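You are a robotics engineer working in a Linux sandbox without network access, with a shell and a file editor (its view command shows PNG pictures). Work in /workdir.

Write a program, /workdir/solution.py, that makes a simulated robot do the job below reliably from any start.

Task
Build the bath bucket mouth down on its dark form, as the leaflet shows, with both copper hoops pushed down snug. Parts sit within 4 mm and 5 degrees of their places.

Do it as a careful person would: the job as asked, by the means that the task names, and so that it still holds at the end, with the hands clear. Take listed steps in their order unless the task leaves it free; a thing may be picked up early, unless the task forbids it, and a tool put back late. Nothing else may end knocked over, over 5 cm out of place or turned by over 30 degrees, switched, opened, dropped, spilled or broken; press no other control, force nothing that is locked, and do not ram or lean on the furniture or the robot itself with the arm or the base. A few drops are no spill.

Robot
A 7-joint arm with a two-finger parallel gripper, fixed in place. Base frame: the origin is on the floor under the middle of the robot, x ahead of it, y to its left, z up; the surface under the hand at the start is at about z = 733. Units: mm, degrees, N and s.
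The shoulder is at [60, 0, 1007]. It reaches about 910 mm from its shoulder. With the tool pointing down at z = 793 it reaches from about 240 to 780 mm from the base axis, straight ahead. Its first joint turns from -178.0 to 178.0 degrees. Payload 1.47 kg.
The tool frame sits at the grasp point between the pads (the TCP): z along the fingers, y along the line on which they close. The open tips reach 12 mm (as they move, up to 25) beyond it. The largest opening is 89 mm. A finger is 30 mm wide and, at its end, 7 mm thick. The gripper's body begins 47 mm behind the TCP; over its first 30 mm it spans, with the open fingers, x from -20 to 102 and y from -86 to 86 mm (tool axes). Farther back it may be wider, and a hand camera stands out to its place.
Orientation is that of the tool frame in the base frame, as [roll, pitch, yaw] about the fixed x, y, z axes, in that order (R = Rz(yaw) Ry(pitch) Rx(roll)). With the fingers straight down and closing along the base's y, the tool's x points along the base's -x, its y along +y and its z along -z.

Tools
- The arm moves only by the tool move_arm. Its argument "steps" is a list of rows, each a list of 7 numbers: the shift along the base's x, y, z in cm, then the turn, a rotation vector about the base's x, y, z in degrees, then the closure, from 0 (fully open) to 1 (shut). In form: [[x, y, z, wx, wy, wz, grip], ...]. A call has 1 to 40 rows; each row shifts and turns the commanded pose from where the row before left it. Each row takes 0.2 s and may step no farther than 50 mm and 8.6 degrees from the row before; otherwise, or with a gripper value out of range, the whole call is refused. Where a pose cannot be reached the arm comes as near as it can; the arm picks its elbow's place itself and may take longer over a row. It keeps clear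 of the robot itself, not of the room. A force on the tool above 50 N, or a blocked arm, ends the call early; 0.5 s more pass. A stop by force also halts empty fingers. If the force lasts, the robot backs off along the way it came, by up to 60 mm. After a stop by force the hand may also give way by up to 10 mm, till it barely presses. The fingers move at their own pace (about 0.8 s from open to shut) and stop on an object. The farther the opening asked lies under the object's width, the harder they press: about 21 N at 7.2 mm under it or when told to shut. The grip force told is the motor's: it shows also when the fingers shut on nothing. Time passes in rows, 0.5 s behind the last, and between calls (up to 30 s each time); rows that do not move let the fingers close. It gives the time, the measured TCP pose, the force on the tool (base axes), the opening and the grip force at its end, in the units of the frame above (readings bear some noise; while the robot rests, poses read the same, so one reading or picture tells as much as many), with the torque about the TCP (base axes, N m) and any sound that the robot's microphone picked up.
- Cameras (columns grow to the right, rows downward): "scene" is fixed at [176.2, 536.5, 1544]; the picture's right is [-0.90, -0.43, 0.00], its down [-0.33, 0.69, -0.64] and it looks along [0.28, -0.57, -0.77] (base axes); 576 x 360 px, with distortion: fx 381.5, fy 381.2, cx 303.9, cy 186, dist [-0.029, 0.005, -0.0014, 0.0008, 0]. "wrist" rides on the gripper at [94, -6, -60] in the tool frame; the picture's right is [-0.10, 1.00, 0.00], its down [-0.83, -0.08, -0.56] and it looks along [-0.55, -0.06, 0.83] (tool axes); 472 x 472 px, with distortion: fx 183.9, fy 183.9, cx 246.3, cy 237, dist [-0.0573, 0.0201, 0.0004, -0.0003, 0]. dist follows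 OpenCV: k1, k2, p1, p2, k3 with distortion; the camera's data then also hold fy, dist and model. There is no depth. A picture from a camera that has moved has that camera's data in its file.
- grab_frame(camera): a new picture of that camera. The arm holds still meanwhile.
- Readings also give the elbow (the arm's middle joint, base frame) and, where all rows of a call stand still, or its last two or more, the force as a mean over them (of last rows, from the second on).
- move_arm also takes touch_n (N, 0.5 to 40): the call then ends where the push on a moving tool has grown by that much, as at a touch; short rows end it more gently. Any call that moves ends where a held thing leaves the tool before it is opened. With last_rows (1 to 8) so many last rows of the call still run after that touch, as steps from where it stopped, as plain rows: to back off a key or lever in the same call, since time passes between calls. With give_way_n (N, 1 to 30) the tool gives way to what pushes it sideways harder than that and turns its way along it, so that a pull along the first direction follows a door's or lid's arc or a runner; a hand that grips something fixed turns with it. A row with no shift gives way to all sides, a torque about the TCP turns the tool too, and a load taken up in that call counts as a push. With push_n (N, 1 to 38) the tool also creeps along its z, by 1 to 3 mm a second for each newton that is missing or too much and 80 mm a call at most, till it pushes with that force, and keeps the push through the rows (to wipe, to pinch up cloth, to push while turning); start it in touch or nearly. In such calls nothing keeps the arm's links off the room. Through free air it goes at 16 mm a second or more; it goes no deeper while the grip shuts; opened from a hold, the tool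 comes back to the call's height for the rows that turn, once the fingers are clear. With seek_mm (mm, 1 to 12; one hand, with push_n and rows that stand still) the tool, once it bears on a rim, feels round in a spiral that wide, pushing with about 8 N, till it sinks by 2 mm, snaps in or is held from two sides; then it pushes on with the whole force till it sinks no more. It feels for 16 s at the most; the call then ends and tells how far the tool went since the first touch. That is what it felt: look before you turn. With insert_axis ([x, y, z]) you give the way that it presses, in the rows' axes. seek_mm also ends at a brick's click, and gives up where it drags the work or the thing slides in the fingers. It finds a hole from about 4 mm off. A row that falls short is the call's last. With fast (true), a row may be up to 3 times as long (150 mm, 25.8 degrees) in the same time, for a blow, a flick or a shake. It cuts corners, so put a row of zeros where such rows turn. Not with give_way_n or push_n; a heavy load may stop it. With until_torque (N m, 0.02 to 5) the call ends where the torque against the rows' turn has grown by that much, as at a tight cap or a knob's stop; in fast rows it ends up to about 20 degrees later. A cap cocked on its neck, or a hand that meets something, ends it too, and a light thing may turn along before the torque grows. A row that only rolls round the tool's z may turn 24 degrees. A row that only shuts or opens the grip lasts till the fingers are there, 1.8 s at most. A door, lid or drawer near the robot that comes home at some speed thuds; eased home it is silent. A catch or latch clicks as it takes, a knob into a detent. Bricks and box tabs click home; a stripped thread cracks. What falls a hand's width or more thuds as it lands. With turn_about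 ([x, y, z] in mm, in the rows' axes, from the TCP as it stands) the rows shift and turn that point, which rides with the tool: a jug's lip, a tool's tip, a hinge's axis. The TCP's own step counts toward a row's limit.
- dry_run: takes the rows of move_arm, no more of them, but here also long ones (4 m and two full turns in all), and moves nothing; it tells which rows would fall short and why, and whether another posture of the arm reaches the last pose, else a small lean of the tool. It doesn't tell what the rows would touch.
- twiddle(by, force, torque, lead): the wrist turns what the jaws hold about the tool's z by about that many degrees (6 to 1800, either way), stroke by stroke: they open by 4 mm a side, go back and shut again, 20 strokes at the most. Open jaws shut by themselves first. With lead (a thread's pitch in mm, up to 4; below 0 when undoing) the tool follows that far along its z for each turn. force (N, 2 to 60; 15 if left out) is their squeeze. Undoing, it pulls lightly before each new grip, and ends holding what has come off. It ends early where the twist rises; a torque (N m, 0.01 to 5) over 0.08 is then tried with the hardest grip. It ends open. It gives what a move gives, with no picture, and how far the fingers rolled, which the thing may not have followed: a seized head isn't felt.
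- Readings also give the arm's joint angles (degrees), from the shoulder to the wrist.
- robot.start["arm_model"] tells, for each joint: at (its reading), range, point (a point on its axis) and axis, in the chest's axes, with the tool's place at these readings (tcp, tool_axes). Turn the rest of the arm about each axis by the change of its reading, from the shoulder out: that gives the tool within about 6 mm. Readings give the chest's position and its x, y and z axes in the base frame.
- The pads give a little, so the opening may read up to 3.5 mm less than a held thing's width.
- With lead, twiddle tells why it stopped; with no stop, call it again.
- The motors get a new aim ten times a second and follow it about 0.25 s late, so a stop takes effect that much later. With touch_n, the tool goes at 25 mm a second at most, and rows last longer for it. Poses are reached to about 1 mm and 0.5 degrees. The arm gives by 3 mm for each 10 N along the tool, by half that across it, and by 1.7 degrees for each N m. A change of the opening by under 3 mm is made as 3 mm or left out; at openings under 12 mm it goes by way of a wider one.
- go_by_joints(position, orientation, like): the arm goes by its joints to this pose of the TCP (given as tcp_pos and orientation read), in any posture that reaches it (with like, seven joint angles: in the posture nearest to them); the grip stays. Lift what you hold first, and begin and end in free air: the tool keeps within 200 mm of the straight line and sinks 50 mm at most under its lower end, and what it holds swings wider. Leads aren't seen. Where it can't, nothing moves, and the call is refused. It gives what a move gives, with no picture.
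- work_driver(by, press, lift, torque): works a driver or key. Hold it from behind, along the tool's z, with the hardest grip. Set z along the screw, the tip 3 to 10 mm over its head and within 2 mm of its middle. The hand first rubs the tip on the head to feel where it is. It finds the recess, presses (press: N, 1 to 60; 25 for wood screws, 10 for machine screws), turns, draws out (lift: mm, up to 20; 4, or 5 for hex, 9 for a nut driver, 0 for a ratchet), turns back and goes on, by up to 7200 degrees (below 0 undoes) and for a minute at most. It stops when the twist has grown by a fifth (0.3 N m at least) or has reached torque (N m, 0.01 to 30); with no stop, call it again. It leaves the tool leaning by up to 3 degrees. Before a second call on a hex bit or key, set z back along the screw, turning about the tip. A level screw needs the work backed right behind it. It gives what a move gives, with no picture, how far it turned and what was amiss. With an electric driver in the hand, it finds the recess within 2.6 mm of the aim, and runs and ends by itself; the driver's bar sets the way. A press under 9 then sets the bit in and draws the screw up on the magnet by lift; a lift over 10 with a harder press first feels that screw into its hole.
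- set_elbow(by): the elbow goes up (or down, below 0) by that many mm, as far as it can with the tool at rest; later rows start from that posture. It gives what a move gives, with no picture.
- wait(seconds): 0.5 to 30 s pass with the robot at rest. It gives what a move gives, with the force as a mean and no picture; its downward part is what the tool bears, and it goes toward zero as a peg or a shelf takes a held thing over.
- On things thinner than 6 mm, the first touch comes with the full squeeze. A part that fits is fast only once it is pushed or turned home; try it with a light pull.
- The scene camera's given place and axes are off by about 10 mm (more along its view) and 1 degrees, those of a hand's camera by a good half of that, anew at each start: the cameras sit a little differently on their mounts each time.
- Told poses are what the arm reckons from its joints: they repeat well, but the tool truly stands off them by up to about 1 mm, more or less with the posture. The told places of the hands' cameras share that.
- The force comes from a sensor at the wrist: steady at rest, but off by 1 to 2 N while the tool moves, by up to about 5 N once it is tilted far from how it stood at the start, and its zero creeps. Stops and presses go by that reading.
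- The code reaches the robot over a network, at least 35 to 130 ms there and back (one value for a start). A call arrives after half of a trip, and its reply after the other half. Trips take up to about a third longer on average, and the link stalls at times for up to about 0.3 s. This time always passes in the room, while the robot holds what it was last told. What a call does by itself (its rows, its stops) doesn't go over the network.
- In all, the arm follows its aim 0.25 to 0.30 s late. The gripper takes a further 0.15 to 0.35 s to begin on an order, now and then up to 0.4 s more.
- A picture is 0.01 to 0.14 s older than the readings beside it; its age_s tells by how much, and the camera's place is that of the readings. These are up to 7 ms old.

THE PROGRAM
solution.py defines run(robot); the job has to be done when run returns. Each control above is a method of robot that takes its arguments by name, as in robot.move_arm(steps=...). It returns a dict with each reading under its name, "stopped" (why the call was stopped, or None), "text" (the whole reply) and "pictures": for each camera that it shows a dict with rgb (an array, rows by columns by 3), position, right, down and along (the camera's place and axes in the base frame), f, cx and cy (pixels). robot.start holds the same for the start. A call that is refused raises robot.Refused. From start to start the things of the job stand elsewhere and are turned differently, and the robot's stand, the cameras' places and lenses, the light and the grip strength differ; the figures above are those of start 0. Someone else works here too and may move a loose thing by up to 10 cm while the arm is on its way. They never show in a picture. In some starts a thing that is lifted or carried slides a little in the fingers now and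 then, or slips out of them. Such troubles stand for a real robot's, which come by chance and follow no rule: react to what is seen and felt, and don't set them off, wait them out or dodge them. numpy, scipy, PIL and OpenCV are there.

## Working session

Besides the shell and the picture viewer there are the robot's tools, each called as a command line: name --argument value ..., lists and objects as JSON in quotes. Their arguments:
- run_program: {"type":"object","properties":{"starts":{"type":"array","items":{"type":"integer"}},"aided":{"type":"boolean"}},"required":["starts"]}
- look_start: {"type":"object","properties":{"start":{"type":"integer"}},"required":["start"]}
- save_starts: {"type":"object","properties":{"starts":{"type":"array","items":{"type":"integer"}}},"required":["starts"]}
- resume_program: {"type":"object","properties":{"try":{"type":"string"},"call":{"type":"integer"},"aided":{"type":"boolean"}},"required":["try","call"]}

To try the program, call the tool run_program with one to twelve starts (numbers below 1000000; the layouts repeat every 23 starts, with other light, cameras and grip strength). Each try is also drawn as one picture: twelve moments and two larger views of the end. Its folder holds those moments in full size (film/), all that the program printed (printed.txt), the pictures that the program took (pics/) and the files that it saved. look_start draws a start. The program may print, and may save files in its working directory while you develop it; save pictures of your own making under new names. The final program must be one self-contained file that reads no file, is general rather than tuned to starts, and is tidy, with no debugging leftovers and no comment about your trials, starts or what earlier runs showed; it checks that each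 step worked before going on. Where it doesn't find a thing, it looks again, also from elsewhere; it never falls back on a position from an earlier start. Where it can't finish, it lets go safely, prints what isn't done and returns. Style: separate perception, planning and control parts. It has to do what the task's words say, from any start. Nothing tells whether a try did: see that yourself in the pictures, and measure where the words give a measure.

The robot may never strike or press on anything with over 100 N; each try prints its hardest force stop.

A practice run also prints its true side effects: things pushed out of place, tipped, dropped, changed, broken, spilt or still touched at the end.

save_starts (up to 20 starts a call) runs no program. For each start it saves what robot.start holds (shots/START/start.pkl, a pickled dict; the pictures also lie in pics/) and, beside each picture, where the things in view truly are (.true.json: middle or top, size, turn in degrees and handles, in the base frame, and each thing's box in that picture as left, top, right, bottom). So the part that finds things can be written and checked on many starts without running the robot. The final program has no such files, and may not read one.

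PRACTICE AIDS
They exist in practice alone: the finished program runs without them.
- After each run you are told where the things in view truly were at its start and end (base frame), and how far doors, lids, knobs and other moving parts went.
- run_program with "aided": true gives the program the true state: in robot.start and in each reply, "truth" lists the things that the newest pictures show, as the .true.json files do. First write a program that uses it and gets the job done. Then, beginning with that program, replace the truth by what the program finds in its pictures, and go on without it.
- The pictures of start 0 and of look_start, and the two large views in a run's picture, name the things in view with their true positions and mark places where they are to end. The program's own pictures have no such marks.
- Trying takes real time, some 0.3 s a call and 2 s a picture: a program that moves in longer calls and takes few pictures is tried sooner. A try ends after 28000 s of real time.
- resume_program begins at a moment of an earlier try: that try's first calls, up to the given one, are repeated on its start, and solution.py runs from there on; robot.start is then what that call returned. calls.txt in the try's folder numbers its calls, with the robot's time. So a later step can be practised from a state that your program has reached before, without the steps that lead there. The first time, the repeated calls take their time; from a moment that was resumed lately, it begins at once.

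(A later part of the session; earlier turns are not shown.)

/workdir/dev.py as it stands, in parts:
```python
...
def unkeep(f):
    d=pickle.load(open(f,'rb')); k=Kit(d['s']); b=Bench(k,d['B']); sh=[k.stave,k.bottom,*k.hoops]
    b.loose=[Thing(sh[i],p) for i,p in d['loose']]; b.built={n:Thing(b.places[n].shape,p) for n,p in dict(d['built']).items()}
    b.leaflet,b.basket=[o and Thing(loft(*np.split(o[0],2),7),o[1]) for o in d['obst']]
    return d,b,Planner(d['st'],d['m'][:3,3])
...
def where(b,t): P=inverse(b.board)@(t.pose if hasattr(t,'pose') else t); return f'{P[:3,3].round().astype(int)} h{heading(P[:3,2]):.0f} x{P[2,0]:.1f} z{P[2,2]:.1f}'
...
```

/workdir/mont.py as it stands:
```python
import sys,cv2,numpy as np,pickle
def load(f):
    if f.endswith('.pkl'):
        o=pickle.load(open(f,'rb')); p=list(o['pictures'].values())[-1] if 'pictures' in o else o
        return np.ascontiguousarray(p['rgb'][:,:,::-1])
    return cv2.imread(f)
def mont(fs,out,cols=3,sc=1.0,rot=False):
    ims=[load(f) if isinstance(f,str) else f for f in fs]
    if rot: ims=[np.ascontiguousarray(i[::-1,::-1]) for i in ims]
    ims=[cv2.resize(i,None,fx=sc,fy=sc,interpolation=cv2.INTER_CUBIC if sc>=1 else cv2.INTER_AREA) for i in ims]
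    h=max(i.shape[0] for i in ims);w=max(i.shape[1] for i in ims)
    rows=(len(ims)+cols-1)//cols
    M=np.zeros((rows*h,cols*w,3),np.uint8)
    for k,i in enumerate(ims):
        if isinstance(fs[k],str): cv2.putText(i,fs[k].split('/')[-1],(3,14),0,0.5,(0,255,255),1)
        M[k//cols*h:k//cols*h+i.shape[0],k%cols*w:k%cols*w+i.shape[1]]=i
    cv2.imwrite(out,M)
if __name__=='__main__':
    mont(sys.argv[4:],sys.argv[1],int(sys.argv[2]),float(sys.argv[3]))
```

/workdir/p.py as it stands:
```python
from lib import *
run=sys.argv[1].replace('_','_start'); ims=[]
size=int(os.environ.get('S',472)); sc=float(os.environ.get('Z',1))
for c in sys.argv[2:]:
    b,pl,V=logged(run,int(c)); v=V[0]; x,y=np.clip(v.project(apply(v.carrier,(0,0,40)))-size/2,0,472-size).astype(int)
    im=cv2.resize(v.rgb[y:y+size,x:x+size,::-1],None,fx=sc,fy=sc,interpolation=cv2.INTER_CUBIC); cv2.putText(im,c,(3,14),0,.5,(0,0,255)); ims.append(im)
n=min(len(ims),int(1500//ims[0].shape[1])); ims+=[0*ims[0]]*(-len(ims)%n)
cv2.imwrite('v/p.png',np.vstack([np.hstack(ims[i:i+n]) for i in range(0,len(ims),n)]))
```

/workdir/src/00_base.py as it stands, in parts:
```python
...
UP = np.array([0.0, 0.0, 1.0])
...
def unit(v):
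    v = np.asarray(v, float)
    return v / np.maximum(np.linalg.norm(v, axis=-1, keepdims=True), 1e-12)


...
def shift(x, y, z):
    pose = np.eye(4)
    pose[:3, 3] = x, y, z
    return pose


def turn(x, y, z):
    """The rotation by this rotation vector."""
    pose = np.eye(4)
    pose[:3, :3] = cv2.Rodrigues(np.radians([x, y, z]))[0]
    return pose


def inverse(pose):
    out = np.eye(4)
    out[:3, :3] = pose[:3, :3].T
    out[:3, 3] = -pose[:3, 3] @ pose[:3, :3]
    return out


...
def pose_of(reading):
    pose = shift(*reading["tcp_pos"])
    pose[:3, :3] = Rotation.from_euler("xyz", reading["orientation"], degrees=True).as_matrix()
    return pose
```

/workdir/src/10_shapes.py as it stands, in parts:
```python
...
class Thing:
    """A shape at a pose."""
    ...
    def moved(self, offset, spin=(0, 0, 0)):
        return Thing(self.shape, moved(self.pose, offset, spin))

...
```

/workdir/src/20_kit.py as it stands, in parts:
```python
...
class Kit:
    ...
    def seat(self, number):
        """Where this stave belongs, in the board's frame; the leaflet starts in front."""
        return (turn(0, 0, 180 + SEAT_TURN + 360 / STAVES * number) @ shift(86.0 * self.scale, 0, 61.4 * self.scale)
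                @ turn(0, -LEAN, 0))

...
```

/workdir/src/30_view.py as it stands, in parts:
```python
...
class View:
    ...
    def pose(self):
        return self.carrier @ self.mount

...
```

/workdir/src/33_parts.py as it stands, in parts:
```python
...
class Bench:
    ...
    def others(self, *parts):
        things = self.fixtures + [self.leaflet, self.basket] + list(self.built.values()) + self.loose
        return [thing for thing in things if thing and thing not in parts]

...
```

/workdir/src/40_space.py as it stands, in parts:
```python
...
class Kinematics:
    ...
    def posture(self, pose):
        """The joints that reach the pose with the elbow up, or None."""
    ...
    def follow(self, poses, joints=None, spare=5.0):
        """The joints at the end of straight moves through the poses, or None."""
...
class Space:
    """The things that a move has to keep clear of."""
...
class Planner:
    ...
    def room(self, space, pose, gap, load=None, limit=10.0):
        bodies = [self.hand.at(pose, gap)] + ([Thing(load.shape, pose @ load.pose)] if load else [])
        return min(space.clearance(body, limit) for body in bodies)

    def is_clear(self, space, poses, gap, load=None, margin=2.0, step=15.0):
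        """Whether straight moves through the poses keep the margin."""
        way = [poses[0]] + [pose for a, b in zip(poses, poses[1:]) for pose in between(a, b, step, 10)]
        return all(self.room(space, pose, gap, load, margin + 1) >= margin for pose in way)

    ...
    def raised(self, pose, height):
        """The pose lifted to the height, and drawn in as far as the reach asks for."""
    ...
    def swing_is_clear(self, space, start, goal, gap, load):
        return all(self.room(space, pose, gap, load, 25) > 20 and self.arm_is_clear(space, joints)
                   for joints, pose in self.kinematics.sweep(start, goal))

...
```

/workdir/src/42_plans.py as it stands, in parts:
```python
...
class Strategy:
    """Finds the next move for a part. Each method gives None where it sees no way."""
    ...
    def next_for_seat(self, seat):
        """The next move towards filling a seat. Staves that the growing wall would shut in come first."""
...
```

```bash
cd /workdir && cat > x3.py <<'E'
from lib import *
st,b,pl=unkeep('runs/035_start25/s_0172.pkl'); F=pickle.load(open('runs/035_start25/full.pkl','rb'))
r=F[184][2]; pose=pose_of(r); q=np.array(r['joint angles']); print(q,pose[:3,3],b.board[:3,3])
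S=Strategy(pl,b); seat=b.places['stave 3'].pose; m=S.next_for_seat(seat); b.loose.remove(m.part)
load=Thing(m.part.shape,inverse(m.grasp.pose)@m.part.pose); kit=b.kit
foot = shift(0, 0, -kit.stave_length / 2)
place=seat @ foot @ shift(-0.6, 0, 0) @ turn(0, 1, 0) @ inverse(foot); depth=kit.lip-kit.floor; across=unit(place[:3, 0] * (1, 1, 0))
goal=moved(place@inverse(load.pose),(depth+25)*UP+12*across); sp=Space(b.others()); K=pl.kinematics
print(K.low,K.high)
print([pl.room(sp,p,10.5,load,6.) for p in (pose,goal)], K.posture(goal), K.posture(moved(seat@inverse(load.pose),36*UP)))
for height in min(pose[2,3],goal[2,3])+np.arange(0,450,30):
    first,last=pl.raised(pose,height),pl.raised(goal,height)
    e=K.follow([pose,first],q,-2),K.posture(last); print(height,e, last[:3,3])
    if e[0] is not None and e[1] is not None:
        stops=pl.stops(*e); print([pl.swing_is_clear(sp,*leg,10.5,load) for leg in zip([e[0]]+stops,stops)],pl.is_clear(sp,[pose,first],10.5,load,4.5),pl.is_clear(sp,[last,goal],10.5,load,4.5))
E
python x3.py; grep -n -B3 "no free way" runs/035_start3[02]/trace.txt | cut -c1-170
```

```text
[-28.1  36.9  -3.5  81.1  -4.5  57.8 147.2] [ 608.8 -349.9  878.2] [479.3 -48.5 729.5]
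[-175. -116. -175.   -3. -175.  -95. -175.] [175. 118. 175. 181. 175. 178. 175.]
[np.float64(6.0), np.float64(6.0)] [ -17.9   -6.1    0.   137.7   -5.2   49.  -169.8] [ -15.5   -5.9    0.   136.9   -6.4   49.9 -166.7]
878.2 (array([-28.1,  36.9,  -3.5,  81.1,  -4.5,  57.8, 147.2]), array([ -17.9,   -6.1,    0. ,  137.7,   -5.2,   49. , -169.8])) [ 439.7 -135.2  887.5]
[False] True True
908.2 (array([-28.1,  35.3,  -3.5,  78.7,  -4.4,  61.8, 146.8]), None) [ 428.  -131.   908.2]
938.2 (array([-28.1,  34.2,  -3.5,  75.6,  -4.3,  66.1, 146.5]), None) [ 411.  -125.   938.2]
968.2 (array([-28.2,  33.6,  -3.5,  71.6,  -4.2,  70.6, 146.1]), None) [ 394.1 -118.9  968.2]
998.2 (array([-28.2,  33.6,  -3.5,  66.7,  -4.1,  75.5, 145.7]), None) [ 377.1 -112.9  998.2]
1028.2 (array([-28.3,  34.4,  -3.5,  60.6,  -4. ,  80.8, 145.2]), None) [ 360.1 -106.9 1028.2]
1058.2 (array([-28.4,  36.2,  -3.5,  52.6,  -3.8,  86.9, 144.7]), None) [ 343.2 -100.8 1058.2]
1088.2 (array([-28.7,  40.9,  -3.6,  39.5,  -3.6,  95.2, 144. ]), None) [ 326.2  -94.8 1088.2]
1118.2 (array([-27.5,  22.3,  -3.7,  64.1,  -4.5,  89.4, 144.8]), None) [ 309.3  -88.8 1118.2]
1148.2 (array([-27.5,  23.1,  -3.7,  57.7,  -4.5,  94.9, 144.4]), None) [ 292.3  -82.7 1148.2]
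1178.2 (array([-27.6,  25.4,  -3.8,  48.9,  -4.4, 101.4, 143.8]), None) [ 275.3  -76.7 1178.2]
1208.2 (array([-25.8,  -2.6,  -3.1,  80.9,  -6.2,  97.6, 145.8]), None) [ 258.4  -70.7 1208.2]
1238.2 (array([-25.7,  -3.2,  -3. ,  76. ,  -6.4, 103. , 145.5]), None) [ 241.4  -64.6 1238.2]
1268.2 (array([-25.6,  -2.9,  -2.8,  69.9,  -6.6, 108.8, 145.1]), None) [ 224.5  -58.6 1268.2]
1298.2 (array([-25.5,  -1.5,  -2.6,  62.1,  -6.8, 115.3, 144.6]), None) [ 207.5  -52.5 1298.2]
runs/035_start30/trace.txt-166- 827  1214  pick [ -76 -169    5] h163 x-1.0 z0.0 c10 -> [ 103 -351   50] h90 x0.0 z1.0
runs/035_start30/trace.txt-167- 834  1223   seen 0.79 [-0.1 -0.3  0.2] [0.  0.4 0.1] [ -76 -169    5] h163 x-1.0 z-0.0
runs/035_start30/trace.txt-168- 839  1232  picked True 44.0 44.54 [ 1.  -0.3 -0.6]
runs/035_start30/trace.txt:169: 839  1232 TROUBLE there is no free way to a pose
--
runs/035_start30/trace.txt-192- 960  1419   seen 0.8 [ 0.  -0.1  0.2] [-0.   0.5  0. ] [ -76 -168    5] h163 x-1.0 z-0.0
runs/035_start30/trace.txt-193- 965  1428   touch 10 1.06 [ 0.2 -0.3 -1.7] 
runs/035_start30/trace.txt-194- 965  1428  picked True 44.0 44.54 [ 0.2 -0.3 -1.7]
runs/035_start30/trace.txt:195: 965  1428 TROUBLE there is no free way to a pose
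--
runs/035_start32/trace.txt-103- 422   596   load 0.87 [ 0.6  0.3 -0. ] [-0.1  0.  -0.1]
runs/035_start32/trace.txt-104- 426   602 STEP stave 11
runs/035_start32/trace.txt-105- 426   602  pick [ 117 -274   25] h-0 x-1.0 z0.0 c8 -> [102 164  49] h90 x0.0 z1.0
runs/035_start32/trace.txt:106: 446   625 TROUBLE there is no free way to a pose
--
runs/035_start32/trace.txt-131- 587   836   load 0.86 [ 0.2 -0.3 -0.1] [ 0.1 -0.3  0.3]
runs/035_start32/trace.txt-132- 591   841 STEP stave 12
runs/035_start32/trace.txt-133- 591   841  pick [ 116 -274   24] h0 x-1.0 z-0.0 c8 -> [102 164  49] h90 x0.0 z1.0
runs/035_start32/trace.txt:134: 610   864 TROUBLE there is no free way to a pose
```

```bash
cd /workdir && cat > x3.py <<'E'
from lib import *
def probe(pl,sp,pose,q,goal,gap,load):
  K=pl.kinematics; mg=[pl.room(sp,p,gap,load,6.)-1.5 for p in (pose,goal)]
  print('q',q,mg, K.posture(goal))
  for height in min(pose[2,3],goal[2,3])+np.arange(0,250,30):
    first,last=pl.raised(pose,height),pl.raised(goal,height)
    e=K.follow([pose,first],q,-2),K.posture(last); print(round(height),e, first[:3,3],last[:3,3])
    if e[0] is not None and e[1] is not None:
        stops=pl.stops(*e); print([pl.swing_is_clear(sp,*leg,gap,load) for leg in zip([e[0]]+stops,stops)],pl.is_clear(sp,[pose,first],gap,load,mg[0]),pl.is_clear(sp,[last,goal],gap,load,mg[1]))
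st,b,pl=unkeep('runs/035_start30/s_0827.pkl'); F=pickle.load(open('runs/035_start30/full.pkl','rb'))
r=F[839][2]; pose=pose_of(r); q=np.array(r['joint angles']); print(q,pose[:3,3],b.board[:3,3])
S=Strategy(pl,b); seat=b.places[[n for n in b.places if n not in b.built][0]].pose; m=S.next_for_seat(seat); b.loose.remove(m.part); print(where(b,m.part),where(b,m.place))
load=Thing(m.part.shape,inverse(m.grasp.pose)@m.part.pose); kit=b.kit
goal=moved(m.place@inverse(load.pose),(kit.slot_height+25)*UP); probe(pl,Space(b.others()),pose,q,goal,44,load)
print('------')
st,b,pl=unkeep('runs/035_start32/s_0426.pkl'); F=pickle.load(open('runs/035_start32/full.pkl','rb'))
r=[F[k][2] for k in range(440,447) if 'joint angles' in F[k][2]][-1]; pose=pose_of(r); q=np.array(r['joint angles']); print(q,pose[:3,3],b.board[:3,3])
S=Strategy(pl,b); seat=b.places[[n for n in b.places if n not in b.built][0]].pose; m=S.next_for_seat(seat); print(where(b,m.part),where(b,m.place),r['finger_gap'],m.grasp.opening)
probe(pl,Space(b.others()),pose,q,m.grasp.before,r['finger_gap'],None)
E
python x3.py; cat src/41_grips.py
```

```text
[ 50.4   0.8  -9.2 157.5  39.1  -0.6 149.9] [396.7 227.6 804.3] [338.5 410.7 739.4]
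[ -76 -169    5] h163 x-1.0 z0.0 [ 103 -351   50] h90 x0.0 z1.0
q [ 50.4   0.8  -9.2 157.5  39.1  -0.6 149.9] [np.float64(4.5), np.float64(4.5)] [ 43.5  45.3   0.   89.2 -79.7  71.7 131.8]
804 (array([ 50.4,   0.8,  -9.2, 157.4,  39.1,  -0.5, 149.9]), array([ 43.5,  45.3,   0. ,  89.2, -79.7,  71.7, 131.8])) [396.7 227.6 804.3] [655.  279.  858.4]
[False, False] True True
834 (array([ 47.5,  -6.8, -13.3, 159.5,   7.2,   5.1, 175. ]), array([ 43.5,  45.3,   0. ,  89.2, -79.7,  71.7, 131.8])) [396.7 227.6 834.3] [655.  279.  858.4]
[False, False] True True
864 (None, array([ 43.5,  44.7,   0. ,  89.4, -79.5,  71.8, 131.3])) [366.9 207.4 864.3] [655.  279.  864.3]
894 (None, array([ 43.6,  41.3,   0. ,  90.3, -78.6,  72.3, 128.6])) [352.  197.3 894.3] [655.  279.  894.3]
924 (None, array([ 43.7,  38.3,   0. ,  90.5, -77.7,  72.9, 125.8])) [337.1 187.3 924.3] [655.  279.  924.3]
954 (None, array([ 43.8,  35.5,   0. ,  90.3, -76.8,  73.6, 122.8])) [322.1 177.2 954.3] [655.  279.  954.3]
984 (None, array([ 43.9,  33. ,   0. ,  89.7, -75.9,  74.5, 119.7])) [307.2 167.1 984.3] [655.  279.  984.3]
1014 (None, array([ 44. ,  30.9,   0. ,  88.6, -75. ,  75.4, 116.5])) [ 292.3  157.  1014.3] [ 655.   279.  1014.3]
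1044 (None, array([ 44.1,  29. ,   0. ,  87.1, -74.1,  76.4, 113.2])) [ 277.4  146.9 1044.3] [ 655.   279.  1044.3]
------
[ -45.5   -5.8    5.   121.7    4.8   67.5 -134. ] [ 394.5 -264.5  973.1] [441.3 -80.2 742.8]
[ 117 -274   25] h-0 x-1.0 z0.0 [102 164  49] h90 x0.0 z1.0 57.6 58.47268200317877
q [ -45.5   -5.8    5.   121.7    4.8   67.5 -134. ] [np.float64(4.5), np.float64(4.5)] [-28.4  65.5   0.   39.5 -11.3  93.7 -31.3]
814 (array([ -45.5,   -5.8,    5. ,  121.7,    4.8,   67.5, -134. ]), array([-28.4,  65.5,   0. ,  39.5, -11.3,  93.7, -31.3])) [ 394.5 -264.5  973.1] [ 594.3 -344.5  813.7]
[False] True True
844 (array([ -45.5,   -5.8,    5. ,  121.7,    4.8,   67.5, -134. ]), array([-28.3,  60.6,   0. ,  43.6, -11.3,  94.6, -31.4])) [ 394.5 -264.5  973.1] [ 588.  -340.4  843.7]
[False] True False
874 (array([ -45.5,   -5.8,    5. ,  121.7,    4.8,   67.5, -134. ]), array([-28.2,  56.6,   0. ,  45.8, -11.3,  96.3, -31.7])) [ 394.5 -264.5  973.1] [ 581.7 -336.4  873.7]
[True] True False
904 (array([ -45.5,   -5.8,    5. ,  121.7,    4.8,   67.5, -134. ]), array([-28.1,  53.3,   0. ,  46.7, -11.3,  98.7, -32.1])) [ 394.5 -264.5  973.1] [ 575.4 -332.3  903.7]
[True] True False
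934 (array([ -45.5,   -5.8,    5. ,  121.7,    4.8,   67.5, -134. ]), array([-28. ,  50.8,   0. ,  46.2, -11.4, 101.6, -32.6])) [ 394.5 -264.5  973.1] [ 569.1 -328.3  933.7]
[True] True False
964 (array([ -45.5,   -5.8,    5. ,  121.7,    4.8,   67.5, -134. ]), array([-27.9,  49. ,   0. ,  44.4, -11.5, 105.2, -33.2])) [ 394.5 -264.5  973.1] [ 562.7 -324.2  963.7]
[True] True False
994 (array([ -45.5,   -6.7,    4.9,  119.3,    4.8,   70.9, -133.9]), array([-27.7,  48.1,   0. ,  41. , -11.7, 109.4, -33.9])) [ 394.5 -264.5  993.7] [ 556.4 -320.1  993.7]
[True] True False
1024 (array([ -45.6,   -7.3,    4.9,  115. ,    4.7,   75.8, -133.6]), array([-27.3,  23.2,   0. ,  76.1, -11.1,  99.6, -31.4])) [ 394.5 -264.5 1023.7] [ 488.4 -276.2 1023.7]
[True] True False
1054 (array([ -45.6,   -7.6,    4.8,  110.4,    4.6,   80.7, -133.3]), array([-27. ,  19.5,   0. ,  76.5, -11.1, 102.8, -31.8])) [ 394.5 -264.5 1053.7] [ 473.3 -266.5 1053.7]
[True] True False
# ======================================================================================
# Planning: grips
# ======================================================================================

# In the part's frame, `local` is the tool's pose at the deepest and `give` how far it may stay short.
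Grip = collections.namedtuple("Grip", "cost local give width")
# `pose` is the tool's pose on the part, `before` the one that it comes from, `cramp` the room that it lacks.
Grasp = collections.namedtuple("Grasp", "cost cramp grip pose before opening")

BOTTOM_DEPTH = 20.0
HOOP_DEPTH = 8.0
SIDE_BITE = 7.0


def pinch(cost, tips, width, give):
    """The grip whose fingertips are at this pose."""
    return Grip(cost, tips @ shift(0, 0, -fingertip(width)), -give * tips[:3, 2], width)


def face_grips(kit):
    """Grips on the two faces of a stave's narrow end, which stands clear of the bucket's bottom."""
    for tilt, flip in itertools.product((0, 10, -10, 20, -20, 30, -30), (90, -90)):
        depth = 13.5 * kit.scale - 15 * abs(np.sin(np.radians(tilt)))
        tips = shift(0, 0, kit.stave_length / 2 - depth) @ turn(180 + tilt, 0, 0) @ turn(0, 0, flip)
        yield pinch(abs(tilt), tips, kit.stave_thickness, 3)


def side_grip(kit, face, tilt, along, flip, roll):
    """A grip across a stave's width, from over one face (1: round, -1: flat).

    The tool leans towards the narrow end by the tilt, and sideways by the roll.
    """
    sine, cosine, sense = abs(np.sin(np.radians(tilt))) + 1e-6, np.cos(np.radians(tilt)), np.copysign(1, tilt)
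    behind, ahead = 4 * sine / cosine, min(4 * cosine / sine, 30)
    corner = np.array([2.1 * kit.scale - face * SIDE_BITE, 0, along + sense * (ahead - behind) / 2])
    tips = frame(corner + 15 * np.array([face * sine, 0, -sense * cosine]), (-face * cosine, 0, -sense * sine),
                 y=(0, flip, 0)) @ turn(roll, 0, 0)
    width = kit.stave_width(along)
    give = SIDE_BITE - 2 - face * width / 2 * abs(np.radians(roll))
    cost = abs(tilt) / 5 + abs(along) / 5 + 4 * abs(roll)
    return pinch(cost, tips, width, 0)._replace(give=np.array([face * give, 0, 0]))


def side_grips(kit, stave, tilts, alongs):
    faces = [face for face in (1, -1) if face * stave.pose[2, 0] > -0.3]
    return [side_grip(kit, *way) for way in itertools.product(faces, tilts, alongs, (1, -1), (0, 4, -4, 8, -8))]


def bottom_grips(kit):
    """Grips on the bottom's faces, over the side that its x axis points to."""
    return [pinch(0, frame((kit.bottom_apothem - BOTTOM_DEPTH, 0, 0), (-1, 0, 0), y=flip * UP),
                  kit.bottom_thickness, 1) for flip in (1, -1)]


def hoop_grips(kit, hoop):
    """Grips on a hoop's wall, on the side that its x axis points to."""
    tips = shift(kit.hoop_radii[kit.hoops.index(hoop.shape)] - 0.6, 0, kit.hoop_height / 2 - HOOP_DEPTH)
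    return [pinch(0, tips @ turn(180, 0, 0) @ turn(0, 0, flip), kit.hoop_wall + 2, 2) for flip in (90, -90)]


def deepest(planner, space, part, grip):
    """The tool's pose in this grip, as deep as there is room for, and by how much room is lacking.

    The pose is None if that is too shallow.
    """
    give, short = part.pose[:3, :3] @ grip.give, 0.0
    while short <= np.linalg.norm(give):
        pose = moved(part.pose @ grip.local, short * unit(give))
        room = planner.room(space, pose, grip.width, limit=1.5)
        if room > -0.7:
            return pose, short + 1.5 - room
        short -= room + 0.5
    return None, short


def grasps(planner, space, part, grips):
    """Those of the grips that the arm can reach and the hand has room for."""
    for grip in grips:
        pose = part.pose @ grip.local
        if pose[2, 2] > -0.3 or not planner.arm_is_clear(space, planner.kinematics.posture(pose)):
            continue
        pose, cramp = deepest(planner, space, part, grip)
        if pose is None:
            continue
        for spare, before in itertools.product((14, 9, 5), (pose @ shift(0, 0, -28), moved(pose, 28 * UP))):
            if (planner.is_clear(space, [pose, before], grip.width + spare + 2, margin=-0.3, step=6)
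                    and planner.kinematics.follow([before, pose, moved(pose, LIFT * UP)]) is not None):
                yield Grasp(grip.cost + (14 - spare) ** 2 / 5, cramp, grip, pose, before, grip.width + spare)
                break


@functools.cache
def pushers(depth):
    """Openings and tool poses for pushing along x at an upper edge in the origin, the most upright first.

    The tips reach below the edge by the depth, and meet it so steeply that they do not ride over it.
    """
    found = []
    leans = [(0, 0)] + list(itertools.product((10, 20, 27, 34, 41, 48), range(0, 360, 20)))
    fingers = {gap: np.vstack([box(*ranges, spacing=0.4).edges[:, 0] for ranges in hand_boxes(gap)[0:6:5]])
               for gap in (0, 44)}
    for (lean, towards), gap, twist in itertools.product(leans, fingers, (90, -90, 0, 180, 50, -50, 130, -130)):
        pose = turn(*lean * level(towards)) @ turn(180, 0, 0) @ turn(0, 0, twist)
        x, y, z = apply(pose, fingers[gap]).T
        below, beside = z < z.min() + depth - 1.5, z < z.min() + depth + 0.5
        front = x[beside].max()
        touching = y[beside & (x > front - 1)]
        if front - x[below].max() < 1.3 and np.ptp(touching) < 32 and np.ptp(x[beside]) < 34:
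            found.append((gap, moved(pose, (-front, -touching.mean(), -z.min() - depth))))
    return found
```

```bash
cd /workdir && cat src/00_base.py | sed -n 1,107p | grep -v '^$' | head -90; sed -n '/^class Bench/,$p' src/33_parts.py
```

```text
"""Builds a stave bucket mouth down on its form: bottom, twelve staves, two hoops.
Lengths are in mm, angles in degrees and forces in N. A pose is a 4 x 4 matrix in the base frame.
"""
import collections
import functools
import itertools
import cv2
import numpy as np
from scipy import ndimage
from scipy.spatial import ConvexHull
from scipy.spatial.transform import Rotation
# ======================================================================================
# Geometry
# ======================================================================================
UP = np.array([0.0, 0.0, 1.0])
class Trouble(Exception):
    """A step did not work out."""
def unit(v):
    v = np.asarray(v, float)
    return v / np.maximum(np.linalg.norm(v, axis=-1, keepdims=True), 1e-12)
def wrap(angle, period=360.0):
    return (angle + period / 2) % period - period / 2
def heading(v):
    return float(np.degrees(np.arctan2(v[1], v[0])))
def level(angle):
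    """The horizontal unit vector(s) with this heading."""
    a = np.radians(angle)
    return np.stack([np.cos(a), np.sin(a), np.zeros_like(a)], -1)
def angle_between(a, b):
    return float(np.degrees(np.arccos(np.clip(unit(a) @ unit(b), -1, 1))))
def shift(x, y, z):
    pose = np.eye(4)
    pose[:3, 3] = x, y, z
    return pose
def turn(x, y, z):
    """The rotation by this rotation vector."""
    pose = np.eye(4)
    pose[:3, :3] = cv2.Rodrigues(np.radians([x, y, z]))[0]
    return pose
def inverse(pose):
    out = np.eye(4)
    out[:3, :3] = pose[:3, :3].T
    out[:3, 3] = -pose[:3, 3] @ pose[:3, :3]
    return out
def apply(pose, points):
    return np.asarray(points, float) @ pose[:3, :3].T + pose[:3, 3]
def frame(origin, z, x=None, y=None):
    """The pose with this z axis, and its x or y axis as near as can be to the given one."""
    z = unit(z)
    y = unit(np.cross(z, x if y is None else np.cross(y, z)))
    pose = np.eye(4)
    pose[:3] = np.column_stack([np.cross(y, z), y, z, origin])
    return pose
def difference(a, b):
    """The shift and the rotation vector, in base axes, that take pose a to pose b."""
    spin = Rotation.from_matrix(b[:3, :3] @ a[:3, :3].T).as_rotvec(degrees=True)
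    return b[:3, 3] - a[:3, 3], spin
def moved(pose, offset, spin=(0, 0, 0)):
    """The pose shifted, and turned about its own origin, in base axes."""
    out = turn(*spin) @ pose
    out[:3, 3] = pose[:3, 3] + offset
    return out
def between(a, b, step, step_angle):
    """Evenly spaced poses on the straight way from a (left out) to b."""
    offset, spin = difference(a, b)
    count = int(np.ceil(max(np.linalg.norm(offset) / step, np.linalg.norm(spin) / step_angle, 1)))
    return [moved(a, offset * k / count, spin * k / count) for k in range(1, count + 1)]
def pose_of(reading):
    pose = shift(*reading["tcp_pos"])
    pose[:3, :3] = Rotation.from_euler("xyz", reading["orientation"], degrees=True).as_matrix()
    return pose
class Bench:
    """What is known of the things on the table. Parts are loose until they are built in."""

    def __init__(self, kit, board):
        self.kit, self.leaflet, self.basket = kit, None, None
        self.built, self.loose, self.corrections = {}, [], collections.Counter()
        self.set_board(board)

    def set_board(self, board):
        kit, self.board = self.kit, board
        self.table_height = board[2, 3] - kit.board_thickness
        table = box((-900, 900), (-900, 900), (-200, -kit.board_thickness), spacing=100)
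        self.fixtures = [Thing(table, board)] + kit.fixtures(board)
        self.places = {name: Thing(part.shape, board @ part.pose) for name, part in kit.places.items()}
        self.built = {name: self.places[name] for name in self.built}

    def others(self, *parts):
        things = self.fixtures + [self.leaflet, self.basket] + list(self.built.values()) + self.loose
        return [thing for thing in things if thing and thing not in parts]

    def loose_of(self, shape):
        return [part for part in self.loose if part.shape is shape]

    def loose_near(self, name, aside, above):
        """A loose part that stands within so many mm beside and above a place, or None."""
        place = self.places[name]
        for part in self.loose_of(place.shape):
            offset = part.centre - place.centre
            if abs(part.pose[2, 2]) > 0.95 and np.hypot(*offset[:2]) < aside and abs(offset[2]) < above:
                return part
        return None

    def build_in(self, name, part=None):
        self.loose = [other for other in self.loose if other is not part]
        self.built[name] = self.places[name]

    def is_racked(self, stave):
        foot = apply(inverse(self.board) @ stave.pose, (0, 0, -self.kit.stave_length / 2))
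        return stave.pose[2, 2] > 0.97 and np.linalg.norm(foot - self.kit.slots, axis=1).min() < 8

    def is_over_table(self, point):
        """Whether the point lies among the things that are known to stand on the table."""
        corners = np.vstack([thing.corners for thing in (self.fixtures[1], self.leaflet, self.basket) if thing])
        return cv2.pointPolygonTest(cv2.convexHull(np.float32(corners[:, :2])), tuple(point[:2]), True) > -20

    def may_rest(self, part, slack=4.5):
        """Whether the part would touch something there, and be inside nothing."""
        gap = min(separation(part, other) for other in self.others(part, self.basket, self.leaflet))
        return abs(gap) < slack and all(thing.distance(part.centre[None]) > least
                                        for thing, least in ((self.leaflet, 12), (self.basket, 0)) if thing)

    def is_inside_others(self, stave):
        core = apply(stave.pose, list(itertools.product([0], (-15, 0, 15), range(-42, 43, 14))))
        return sum((other.distance(core) < 0).sum() for other in self.others(stave)) > 1

    def resting(self, part):
        """The part, raised out of the table or the board if it seems to be sunk into them."""
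        sunk = [-min(separation(part.moved(lift * UP), other) for other in self.fixtures[:2]) for lift in (0, 1)]
        return part.moved(np.clip(sunk[0], 0, 3) * (sunk[0] - sunk[1] > 0.8) * UP)

    def settled(self, stave):
        """A lying stave as it would drop flat on the table, if nothing fixed is under it."""
        centre = np.r_[stave.centre[:2], self.table_height + self.kit.stave_thickness / 2]
        flat = Thing(stave.shape, frame(centre, stave.pose[:3, 2] * (1, 1, 0), x=stave.pose[2, 0] * UP))
        return flat if separation(flat, self.fixtures[1]) > 0 else stave

    def refit(self, views, part, guesses=()):
        """The part where the views show it, and its score. It is taken to have stayed unless they tell otherwise."""
        others = self.others(part)
        found, score = fit(views, part, others, ROUGH, STEADY)
        nearby = [part.moved(way * axis) for way in (5, -5, 11, -11) for axis in part.pose[:3, :3].T]
        rival, better = best_fit(views, [part, *nearby, *guesses], others)
        if part.shape is self.kit.stave and part in self.loose:
            rival, better = fit_stave(views, rival, others)
        return (rival, better) if better > score + 0.07 else (found, score)

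    def find_again(self, views, part, guesses=()):
        """Corrects the pose of a loose part from new views, and gives the part as it is now."""
        found, score = self.refit(views, part, guesses)
        if score < (0.4 if part.shape in self.kit.hoops else 0.45):
            raise Trouble("a part is not where it was")
        self.loose[self.loose.index(part)] = found = self.resting(found)
        return found

    def review(self, views):
        """Checks the bucket. Parts out of place count as loose again; gives the names of those that have gone."""
        kit, gone = self.kit, []
        bare = bare_seats(views, kit, [place for place in self.places.values() if place.shape is kit.stave])
        for name, place in reversed(self.places.items()):
            if place.shape in kit.hoops:
                gone += self.review_hoop(views, name)
            elif name in self.built:
                found, score = self.refit(views, place, [place.moved(lift * UP) for lift in (17, 23, 29, 35)])
                offset, spin = map(np.linalg.norm, difference(place.pose, found.pose))
                limit = min(2.6 + 0.5 * self.corrections[name], 4) if place.shape is kit.stave else 4
                if place in bare or score < 0.3:
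                    gone.append(name)
                elif offset > limit or spin > limit + 1:
                    self.corrections[name] += 1
                    self.loose.append(found)
                    del self.built[name]
        self.built = {name: part for name, part in self.built.items() if name not in gone}
        return gone

    def review_hoop(self, views, name):
        """Looks for a hoop round the wall. Gives its name if it was built in and has gone."""
        place, known = self.places[name], self.loose_near(name, 12, 80)
        if name in self.built or known or self.lacks(place.shape):
            height = place.centre[2] - self.board[2, 3]
            heights = np.arange(height - 14, height + 14 if name in self.built else self.kit.rim, 0.5)
            pose, contrast = find_band(views, self.kit, self.board, heights)
            self.loose = [part for part in self.loose if part is not known]
            if contrast < 0.1:
                return [name] * (name in self.built)
            if not (name in self.built and self.is_down(name, pose, 3.5)):
                self.built.pop(name, None)
                self.loose.append(Thing(place.shape, pose))
        return []

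    def is_down(self, name, pose, slack):
        """Whether a hoop at this pose is level and as far down as its place, but for the slack."""
        return pose[2, 3] < self.places[name].centre[2] + slack and angle_between(pose[:3, 2], UP) < 2.5 + slack / 2

    def survey(self, views, earlier=()):
        """Finds the obstacles, and the parts that are not accounted for; `earlier` tells where they may be."""
        kit, board = self.kit, self.board
        lines, scores = find_lines(views, self.table_height - 5, self.table_height + 185)

        def unexplained(count=400):
            return lines[apart_from(lines, self.others(), 3)][:count]

        def seen_before(*shapes):
            return [part.pose for part in earlier if part.shape in shapes]

        self.leaflet = self.leaflet or find_leaflet(lines, board, self.table_height)
        aside = apart_from(lines, self.others(), 15)
        aside &= kit.board.hulls[0].distance(apply(inverse(board), lines) * (1, 1, 0)).min(1) > 0
        self.basket = self.basket or find_basket(lines[aside], scores[aside], self.table_height)

        if self.lacks(kit.bottom):
            poses = best_guesses(bottom_guesses(views, unexplained(), kit), 0.3, 6, 8) + seen_before(kit.bottom)
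            poses += [board @ shift(*kit.stand) @ shift(x, y, kit.bottom_apothem) @ turn(90, 0, 0)
                      for x in (-10, 10) for y in (-20, 0, 20)]
            self.adopt(views, [Thing(kit.bottom, pose @ shift(0, 0, z)) for pose in poses for z in (-4, 4)], 0.5)
        poses = best_guesses(hoop_guesses(unexplained(900), kit), 0.12, 6, 30) + seen_before(*kit.hoops)
        poses += [board @ turn(0, 0, side) @ shift(-aside, 0, kit.rim - aside / 2) @ turn(0, -12 - aside / 2, 0)
                  for side in range(0, 360, 30) for aside in (10, 25) if len(self.built) > STAVES]
        self.adopt(views, [Thing(hoop, pose) for pose in poses for hoop in kit.hoops if self.lacks(hoop)], 0.38)
        poses = [board @ shift(x, 0, 0) @ kit.in_slot(slot, np.sign(slot[1]))
                 for slot in kit.slots for x in (-24, -12, 0, 12, 24)] + seen_before(kit.stave)
        covers = []
        for _ in range(2):
            if self.lacks(kit.stave):
                guesses = [(score, pose) for score, pose in stave_guesses(views, unexplained(), kit, covers)
                           if score > 0.4 and self.may_rest(Thing(kit.stave, pose), 11)]
                poses += best_guesses(guesses, 0.4, 40, 8)
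                self.adopt(views, [Thing(kit.stave, pose) for pose in poses], 0.5)
                poses, covers = [], self.others(*self.fixtures, self.leaflet, self.basket)

    def lacks(self, shape):
        return sum(thing.shape is shape for thing in self.others()) < (STAVES if shape is self.kit.stave else 1)

    def adopt(self, views, guesses, least):
        """Takes in the guesses that the views bear out, the surest first."""
        fits = [best_fit(views, [guess], self.others()) for guess in guesses]
        is_stave = bool(guesses) and guesses[0].shape is self.kit.stave
        if is_stave:
            poses = best_guesses([(score, part.pose) for part, score in fits], 0.28, 30, 4)
            fits = [best_fit(views, turned_over(Thing(self.kit.stave, pose)), self.others()) for pose in poses]
        for part, _ in sorted(fits, key=lambda found: -found[1]):
            twins = [other for other in self.others() if abs(other.shape.radius / part.shape.radius - 1) < 0.1
                     and np.linalg.norm(part.centre - other.centre) < 0.15 * part.shape.radius]
            if self.lacks(part.shape) and not twins:
                part, score = best_fit(views, [part], self.others())
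                if is_stave and score > 0.4:
                    part, score = fit_stave(views, part, self.others())
                if score > least and self.may_rest(part) and not (is_stave and self.is_inside_others(part)):
                    self.loose.append(self.resting(part))
```

```bash
cd /workdir && cat src/20_kit.py; sed -n '/STEP the large/,$p' runs/035_start33/trace.txt | cut -c1-130 | grep -v 'band 0.0' | head -120
```

```text
# ======================================================================================
# The kit and the hand
# ======================================================================================

STAVES = 12
LEAN = 4.95
SEAT_TURN = 1.0
WIDE_OPEN = 89.0
FINGER_WIDTH = 30.0


class Kit:
    """The shapes of the kit, which are known up to one common scale.

    The board's frame lies under the form's middle, with x towards the racks. A stave's frame lies
    in its middle, with x out of its round face and z along that face to the narrow end.
    """

    def __init__(self, scale):
        s = self.scale = scale
        self.floor, self.lip, self.deck, self.rim = s * np.array([11.4, 20.0, 84.7, 111.4])
        self.board_thickness, self.slot_height = 8.5 * s, 18.5 * s
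        self.stave_thickness, self.stave_length = 10.3 * s, 100.4 * s
        self.bottom_apothem, self.bottom_thickness = 77.1 * s, 9.5 * s
        self.hoop_radii, self.hoop_wall, self.hoop_height = s * np.array([94.35, 90.1]), 1.4 * s, 15.3 * s
        self.slots = [s * np.array([104.6, side * (166.7 + 38.06 * k), 0])
                      for side in (-1, 1) for k in range(6)]
        self.stand = s * np.array([-57.0, 261.7, 0])

        self.board = box(*s * np.array([(-180.7, 142.6), (-390.1, 390.1), (-8.5, 0)]), spacing=10)
        self.form = (loft(s * dodecagon(84.6, 11.4), s * dodecagon(78.25, 84.7))
                     + loft(s * circle(112.3, 0, 60), s * circle(112.3, 11.4, 60), spacing=8)
                     + ring(*s * np.array([(96.4, 96.4), (106.6, 106.6), (11.4, 20.0)])))
        self.slot = self.wall_pair(26.2, 6.65, 14.15, 18.5)
        self.stand_walls = self.wall_pair(47.4, 5.3, 12.8, 27.0)
        self.bottom = loft(s * dodecagon(77.1, -4.75), s * dodecagon(77.1, 4.75))
        self.stave = loft(self.stave_end(-50), self.stave_end(50))
        self.hoops = [self.hoop(radius) for radius in self.hoop_radii]

        self.places = {"the bottom": Thing(self.bottom, shift(0, 0, self.deck + self.bottom_thickness / 2))}
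        self.places.update({f"stave {number + 1}": Thing(self.stave, self.seat(number)) for number in range(STAVES)})
        self.places["the large hoop"] = Thing(self.hoops[0], shift(0, 0, 41.2 * s))
        self.places["the small hoop"] = Thing(self.hoops[1], shift(0, 0, 90.7 * s))

    def wall_pair(self, half_length, inner, outer, height):
        walls = [box(*self.scale * np.array([(-half_length, half_length), ys, (0, height)]), spacing=7)
                 for ys in ((inner, outer), (-outer, -inner))]
        return walls[0] + walls[1]

    def stave_end(self, z):
        flat = 79.3 - z * np.tan(np.radians(LEAN))
        half = flat * np.tan(np.radians(15))
        outline = np.vstack([(flat, -half, 0), (flat + 10.3) * level(np.linspace(-15, 15, 7)), (flat, half, 0)])
        return self.scale * apply(turn(0, LEAN, 0), outline + (-84.45, 0, z))

    def hoop(self, radius):
        zs = np.array([-0.5, 0.5]) * self.hoop_height
        radii = radius - zs * np.tan(np.radians(LEAN))
        return ring(radii - self.hoop_wall / 2, radii + self.hoop_wall / 2, zs)

    def stave_width(self, z):
        return 46.4 * self.scale - 0.0447 * z

    def outer_radius(self, height):
        """The finished bucket's radius at this height over the board."""
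        return 95.0 * self.scale - (height - self.floor) * np.tan(np.radians(LEAN))

    def seat(self, number):
        """Where this stave belongs, in the board's frame; the leaflet starts in front."""
        return (turn(0, 0, 180 + SEAT_TURN + 360 / STAVES * number) @ shift(86.0 * self.scale, 0, 61.4 * self.scale)
                @ turn(0, -LEAN, 0))

    def in_slot(self, slot, side, lean=6.0):
        """A stave that stands in this slot with its round face to the left (1) or right (-1)."""
        return shift(*slot) @ turn(0, 0, 90 * side) @ turn(0, -lean, 0) @ shift(0, 0, self.stave_length / 2)

    def fixtures(self, board):
        """The board with all that is fixed to it."""
        return ([Thing(self.board, board), Thing(self.form, board),
                 Thing(self.stand_walls, board @ shift(*self.stand))]
                + [Thing(self.slot, board @ shift(*slot)) for slot in self.slots])


def fingertip(gap):
    """How far the tips reach beyond the TCP at this opening."""
    return float(np.sqrt(55.0 ** 2 - (gap / 2 - 9) ** 2) - 30)


def hand_boxes(gap):
    """The gripper at this opening, as (x, y, z) ranges in the tool's frame."""
    tip, pad = fingertip(gap), gap / 2
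    finger = [((-15, 15), (pad, pad + 7), (tip - 12, tip)),
              ((-16, 16), (pad, pad + 13), (tip - 42, tip - 12)),
              ((-16, 16), (pad * 0.7, pad + 20), (tip - 56, tip - 42)),
              ((-16, 16), (pad * 0.4, pad + 33), (tip - 64, tip - 56)),
              ((-16, 16), (0, 52 + 0.78 * pad), (-85, tip - 64))]
    mirrored = [(xs, (-ys[1], -ys[0]), zs) for xs, ys, zs in finger]
    return finger + mirrored + [((-28, 28), (-51, 51), (-82, -46)), ((-60, 38), (-51, 51), (-175, -82))]


 794  1188 STEP the large hoop
 794  1188  pick [-58 273  10] h58 x0.0 z1.0 c0 -> [  0   0 118] h0 x0.0 z1.0
 800  1208   seen 0.51 [ 0.3 -1.5 -0.7] [ 0.6 -0.1 -0. ] [-59 272   9] h73 x0.0 z1.0
 805  1216  picked True 3.1 3.45 [-0.3  0.6 -1.6]
 809  1220   load 0.64 [  2.3   1.  -21.1] [ -2.5 -11.2  -0.7]
 812  1223   load 0.54 [  1.9  -0.4 -15.6] [ 0.2 -9.4 -0.1]
 815  1225   load 0.43 [ -0.8   1.2 -16.3] [ 0.8 -6.4 -1. ]
 817  1228 TROUBLE the arm fell short of a pose
 817  1228 TROUBLE there is no free way to a pose
 818  1230   touch 5 144.03 [-1.5 -0.7  0.2] stopped in row 9: the force on
 866  1281   board [0. 0. 0.] [0. 0. 0.]
 885  1302   band 0.21 h 3.5 [ 1.  -2.5]
 885  1302   review 6 [] 13 0.46 r -0.07 t 0.18 max [0.5 1.3 0.3]
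 885  1302 survey 13 ['[ 0  0 46] h-158 x0.0 z1.0', '[ -65 -276    9] h-71 x-0.0 z1.0'] 2
 885  1302 STEP the large hoop
 893  1340   touch 3 2.39 [-0.4  0.5 -0.1] stopped in row 11: the force o
 894  1343   touch 25 4.42 [-0.4  1.   5.8] 
 903  1356   touch 3 2.47 [-0.6  0.3  0. ] stopped in row 12: the force o
 904  1359   touch 25 3.85 [-1.6 -1.4  4.9] 
 913  1374   touch 3 2.3 [-0.8  0.7 -0.2] stopped in row 12: the force o
 914  1376   touch 25 3.39 [-2.9  0.   5.2] 
 922  1391   touch 3 3.14 [-0.9  0.7  0.2] stopped in row 10: the force o
 923  1393   touch 25 3.33 [-3.   0.7  4.6] 
 944  1413   band 0.21 h -1.5 [0. 0.]
 944  1413   review 6 [] 11 0.5 r -0.26 t -0.72 max [0.7 3.3 0.2]
 944  1413 STEP stave 5
 944  1413  pick [ 43 -78  64] h119 x0.1 z1.0 c0 -> [ 46 -77  64] h121 x0.1 z1.0
 952  1440  picked True 10.9 10.69 [-0.5  1.1 -3.1]
 953  1441   touch 6 1.37 [-2.  -0.9 -3.7] 
 954  1442   touch 10 2.68 [-3.9 -2.   0.3] 
 976  1466   band 0.21 h -1.5 [0. 0.]
 976  1466   review 6 [] 12 0.41 r -0.34 t -0.42 max [1.3 3.  1.6]
 976  1466 STEP stave 11
 976  1466  pick [-44  78  64] h-58 x0.1 z1.0 c0 -> [-46  77  64] h-59 x0.1 z1.0
 981  1484   touch 8 1.23 [-0.8  1.  -0.2] 
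 984  1488   touch 10 1.46 [ 1.  -0.4 -2. ] 
 984  1488  picked True 10.9 10.69 [ 1.  -0.4 -2. ]
 985  1489   touch 6 1.41 [ 1.7  2.6 -4.7] 
 986  1490   touch 10 2.72 [1.8 1.5 0.8] 
1008  1514   band 0.21 h -1.5 [0. 0.]
1008  1514   review 6 [] 12 0.48 r -0.31 t -0.34 max [0.5 3.1 1.6]
1008  1514 STEP stave 6
1008  1514  pick [ 76 -46  64] h139 x0.1 z1.0 c0 -> [ 78 -43  64] h151 x0.1 z1.0
1016  1534   touch 10 1.52 [-1.1  1.1 -2.2] 
1016  1534  picked True 10.9 10.69 [-1.1  1.1 -2.2]
1017  1536   touch 6 1.69 [-2.4 -1.5 -3.2] 
1018  1536   touch 10 2.9 [-2.9 -1.7 -0.1] 
1040  1559   band 0.21 h -1.5 [0. 0.]
1040  1559   review 6 [] 13 0.45 r -0.31 t -0.11 max [0.5 0.7 1.5]
1040  1559 STEP stave 12
1040  1559  pick [-75  45  64] h-28 x0.1 z1.0 c0 -> [-78  43  64] h-29 x0.1 z1.0
1048  1581   touch 10 1.32 [ 0.1  1.9 -4.5] 
1048  1581  picked True 10.9 10.69 [ 0.1  1.9 -4.5]
1049  1582   touch 6 1.75 [ 0.5  5.2 -5. ] 
1050  1583   touch 10 2.63 [-0.4  3.7  2.4] 
1072  1607   band 0.21 h -1.5 [0. 0.]
1072  1607   review 6 [] 12 0.42 r -0.38 t -0.27 max [1.6 2.8 2.7]
1072  1607 STEP stave 5
1072  1607  pick [ 44 -78  66] h114 x0.1 z1.0 c0 -> [ 46 -77  64] h121 x0.1 z1.0
1080  1629   touch 10 1.42 [-1.3  2.8 -4. ] 
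1080  1629  picked True 10.9 10.69 [-1.3  2.8 -4. ]
1081  1630   touch 6 1.74 [-3.9 -0.3 -4.6] 
1082  1631   touch 10 4.47 [-5.1 -1.4  1.9] 
1104  1654   band 0.21 h -1.5 [0. 0.]
1104  1654   review 6 [] 13 0.41 r -0.34 t -0.08 max [0.7 0.8 2.6]
1104  1654 STEP stave 12
1104  1654  pick [-77  42  66] h-45 x0.1 z1.0 c0 -> [-78  43  64] h-29 x0.1 z1.0
1112  1676   touch 10 1.41 [-0.5  1.5 -2.2] 
1112  1676  picked True 10.9 10.69 [-0.5  1.5 -2.2]
1113  1677   touch 6 1.09 [ 0.3  1.2 -4.1] 
1114  1678   touch 10 4.63 [-0.4 -1.2  4.4] 
1136  1703   band 0.21 h -1.5 [0. 0.]
1136  1703   review 6 [] 14 0.44 r -0.31 t -0.13 max [0.6 1.4 2.5]
1136  1703 STEP the small hoop
1136  1703  pick [ -65 -276    9] h-71 x-0.0 z1.0 c0 -> [  0   0 118] h0 x0.0 z1.0
1142  1720   seen 0.45 [-2.3  1.2 -0.9] [-1.2 -1.4 -0. ] [ -66 -274    9] h76 x0.0 z1.0
1147  1728   touch 10 1.28 [-0.7  1.2 -1.3] 
1147  1728  picked True 3.7 3.45 [-0.7  1.2 -1.3]
1151  1732   load 0.51 [-0.  -0.4 -6.5] [ 0.2 -3.4 -0.3]
1154  1734   load 0.51 [-0.2  0.1 -0.4] [ 0.2 -0.  -0. ]
1157  1737   load 0.48 [-0.6  0.1 -0.6] [ 0.3 -0.2  0. ]
1182  1764   band 0.23 h -1.0 [ 0.5 -4. ]
1182  1764   band 0.21 h -1.5 [0. 0.]
1182  1764   review 6 [] 14 0.43 r -0.3 t -0.05 max [0.5 1.1 2.6]
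1182  1764 STEP the small hoop
1191  1792   touch 3 2.2 [-1.   1.   0.7] stopped in row 12: the force o
1192  1795   touch 25 4.69 [-1.4 -0.1  7. ] 
1201  1808   touch 3 1.34 [-0.9  1.   1.6] 
1202  1810   touch 25 4.14 [-3.   0.   7.4] 
1211  1824   touch 3 3.12 [-1.1  0.8  0.7] stopped in row 10: the force o
1220  1840   touch 3 4.59 [-0.9  0.9  0.6] stopped in row 9: the force on
1241  1861   band 0.23 h -2.0 [ 1.  -1.5]
1241  1861   band 0.21 h -1.5 [0. 0.]
1241  1861   review 6 [] 14 0.42 r -0.37 t -0.31 max [0.8 2.7 2.6]
```

```bash
cd /workdir && python c.py 035_33 808 821; cat c.py | head -20; python p.py 035_33 809 812 815
```

```text
808 move 2r [ 0.3 -0.4 -0. ] [-0.   0.   0.1] g1.00 
     [479.8 428.5 927.6] [180.    0.  -51.8] [-0.7  0.5 -1.4] [-0.1 -0.1  0. ] [46.1 27.  -0.6 87.2  0.3 65.8 97.1] 3.1  
809 look
810 move 4r [  4.5   1.9 -17.9] [-5.  10.3  1.2] g1.00 
     [484.7 429.3 909.4] [168.7   2.6 -50.6] [-1.2  0.4 -1.7] [-0.1 -0.1  0.1] [43.6 39.6  0.5 68.7  3.2 82.9 93.7] 3.7  
811 move 2r [-0.4  1.1  0.3] [ 0.1 -0.1 -0.3] g1.00 
     [484.2 430.6 910.1] [168.9   2.5 -51. ] [-1.1 -0.1 -1.5] [-0.  -0.1  0. ] [43.8 39.5  0.4 68.8  3.2 82.6 94.2] 3.7  
812 look
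813 move 3r [  2.5   2.5 -13.6] [-5.9  7.4  0.2] g1.00 
     [487.2 432.9 896.7] [159.4   2.8 -51.3] [-1.1  0.3 -1.5] [-0.1 -0.1  0.1] [ 43.2  55.9   0.9  42.6   3.8 101.8  94.7] 4.4  
814 move 2r [-0.5  0.2 -0.2] [-0.2 -0.2  0.1] g1.00 
     [486.3 432.9 896.5] [159.4   2.4 -50.9] [-0.8  0.6 -1.5] [-0.  -0.1  0. ] [ 43.5  55.8   0.8  42.8   3.4 101.7  94.5] 4.4  
815 look
816 move 2r [3.5 4.  0. ] [-4.5  4.6  0.6] g1.00 
     [487.9 434.8 896.8] [157.7   2.2 -50.9] [-0.8  0.7 -1.6] [-0.1 -0.1  0. ] [ 43.5  65.2   0.9  25.9   3.3 110.9  95.1] 4.1  
817 move 2r [ 1.9  2.1 -0.3] [-3.3  3.4  0.5] g1.00 
     [487.  433.8 896. ] [157.4   2.  -51. ] [-0.6  0.7 -1.3] [-0.  -0.1  0. ] [ 43.6  65.4   0.9  25.7   3.2 111.3  95.3] 4.4  
818 move 40r [   0.     0.  -119.3] [0. 0. 0.] g1.00 {'touch_n': 5}
     [486.6 434.2 876. ] [157.1   2.  -51. ] [-1.5 -0.7  0.2] [-0.1 -0.   0. ] [ 43.7  62.6   0.7  34.    3.3 106.   94.9] 4.1 stopped in row 9: the force on the tool changed by as much as was asked; the commanded pose now lies on the row's line, as far along as the tool got 
819 move 2r [0. 0. 0.] [0. 0. 0.] g0.80 
     [486.  433.6 876.1] [157.1   2.  -51. ] [-0.3  0.7 -0.2] [-0.1  0.   0.1] [ 43.7  61.6   0.7  35.9   3.3 105.2  94.9] 16.7  
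820 move 5r [ 9.7  6.6 27.6] [0. 0. 0.] g0.80 
     [489.1 435.5 885.7] [157.4   2.  -51. ] [-0.4  0.8 -0.3] [-0.1 -0.   0.1] [ 43.6  67.5   0.9  23.4   3.2 111.4  95.2] 16.7  
821 move 2r [-12.6 -12.8  30. ] [0. 0. 0.] g0.80 
     [476.7 422.2 915. ] [157.3   2.3 -50.9] [-0.4  0.5 -0.4] [-0.1 -0.   0. ] [ 43.1  53.7   1.3  43.7   3.1 105.1  94.8] 16.7  
import pickle,sys,numpy as np,glob
np.set_printoptions(precision=1,suppress=True,linewidth=200)
d=glob.glob(f'/workdir/runs/{sys.argv[1]}*')[0] if '_' not in sys.argv[1] else '/workdir/runs/'+sys.argv[1].replace('_','_start')
F=pickle.load(open(d+'/full.pkl','rb'))
for i in range(int(sys.argv[2]),int(sys.argv[3])+1):
    if i not in F: continue
    n,k,*o=F[i]; k=dict(k)
    if 'steps' in k: S=np.array(k.pop('steps')); k=f'{len(S)}r {S[:,:3].sum(0)*10} {S[:,3:6].sum(0)} g{S[-1,6]:.2f} {k or ""}'
    if n=='grab_frame': print(i,'look'); continue
    if n=='go_by_joints': k=' '.join(str(np.array(v)) for v in k.values())
    print(i,n[:4],k)
    if o: o=o[0]; print('    ',*[np.array(o[a]) for a in ('tcp_pos','orientation','force','torque','joint angles')],o['finger_gap'],o['stopped'] or '', o['text'] if len(sys.argv)>4 else '')
```

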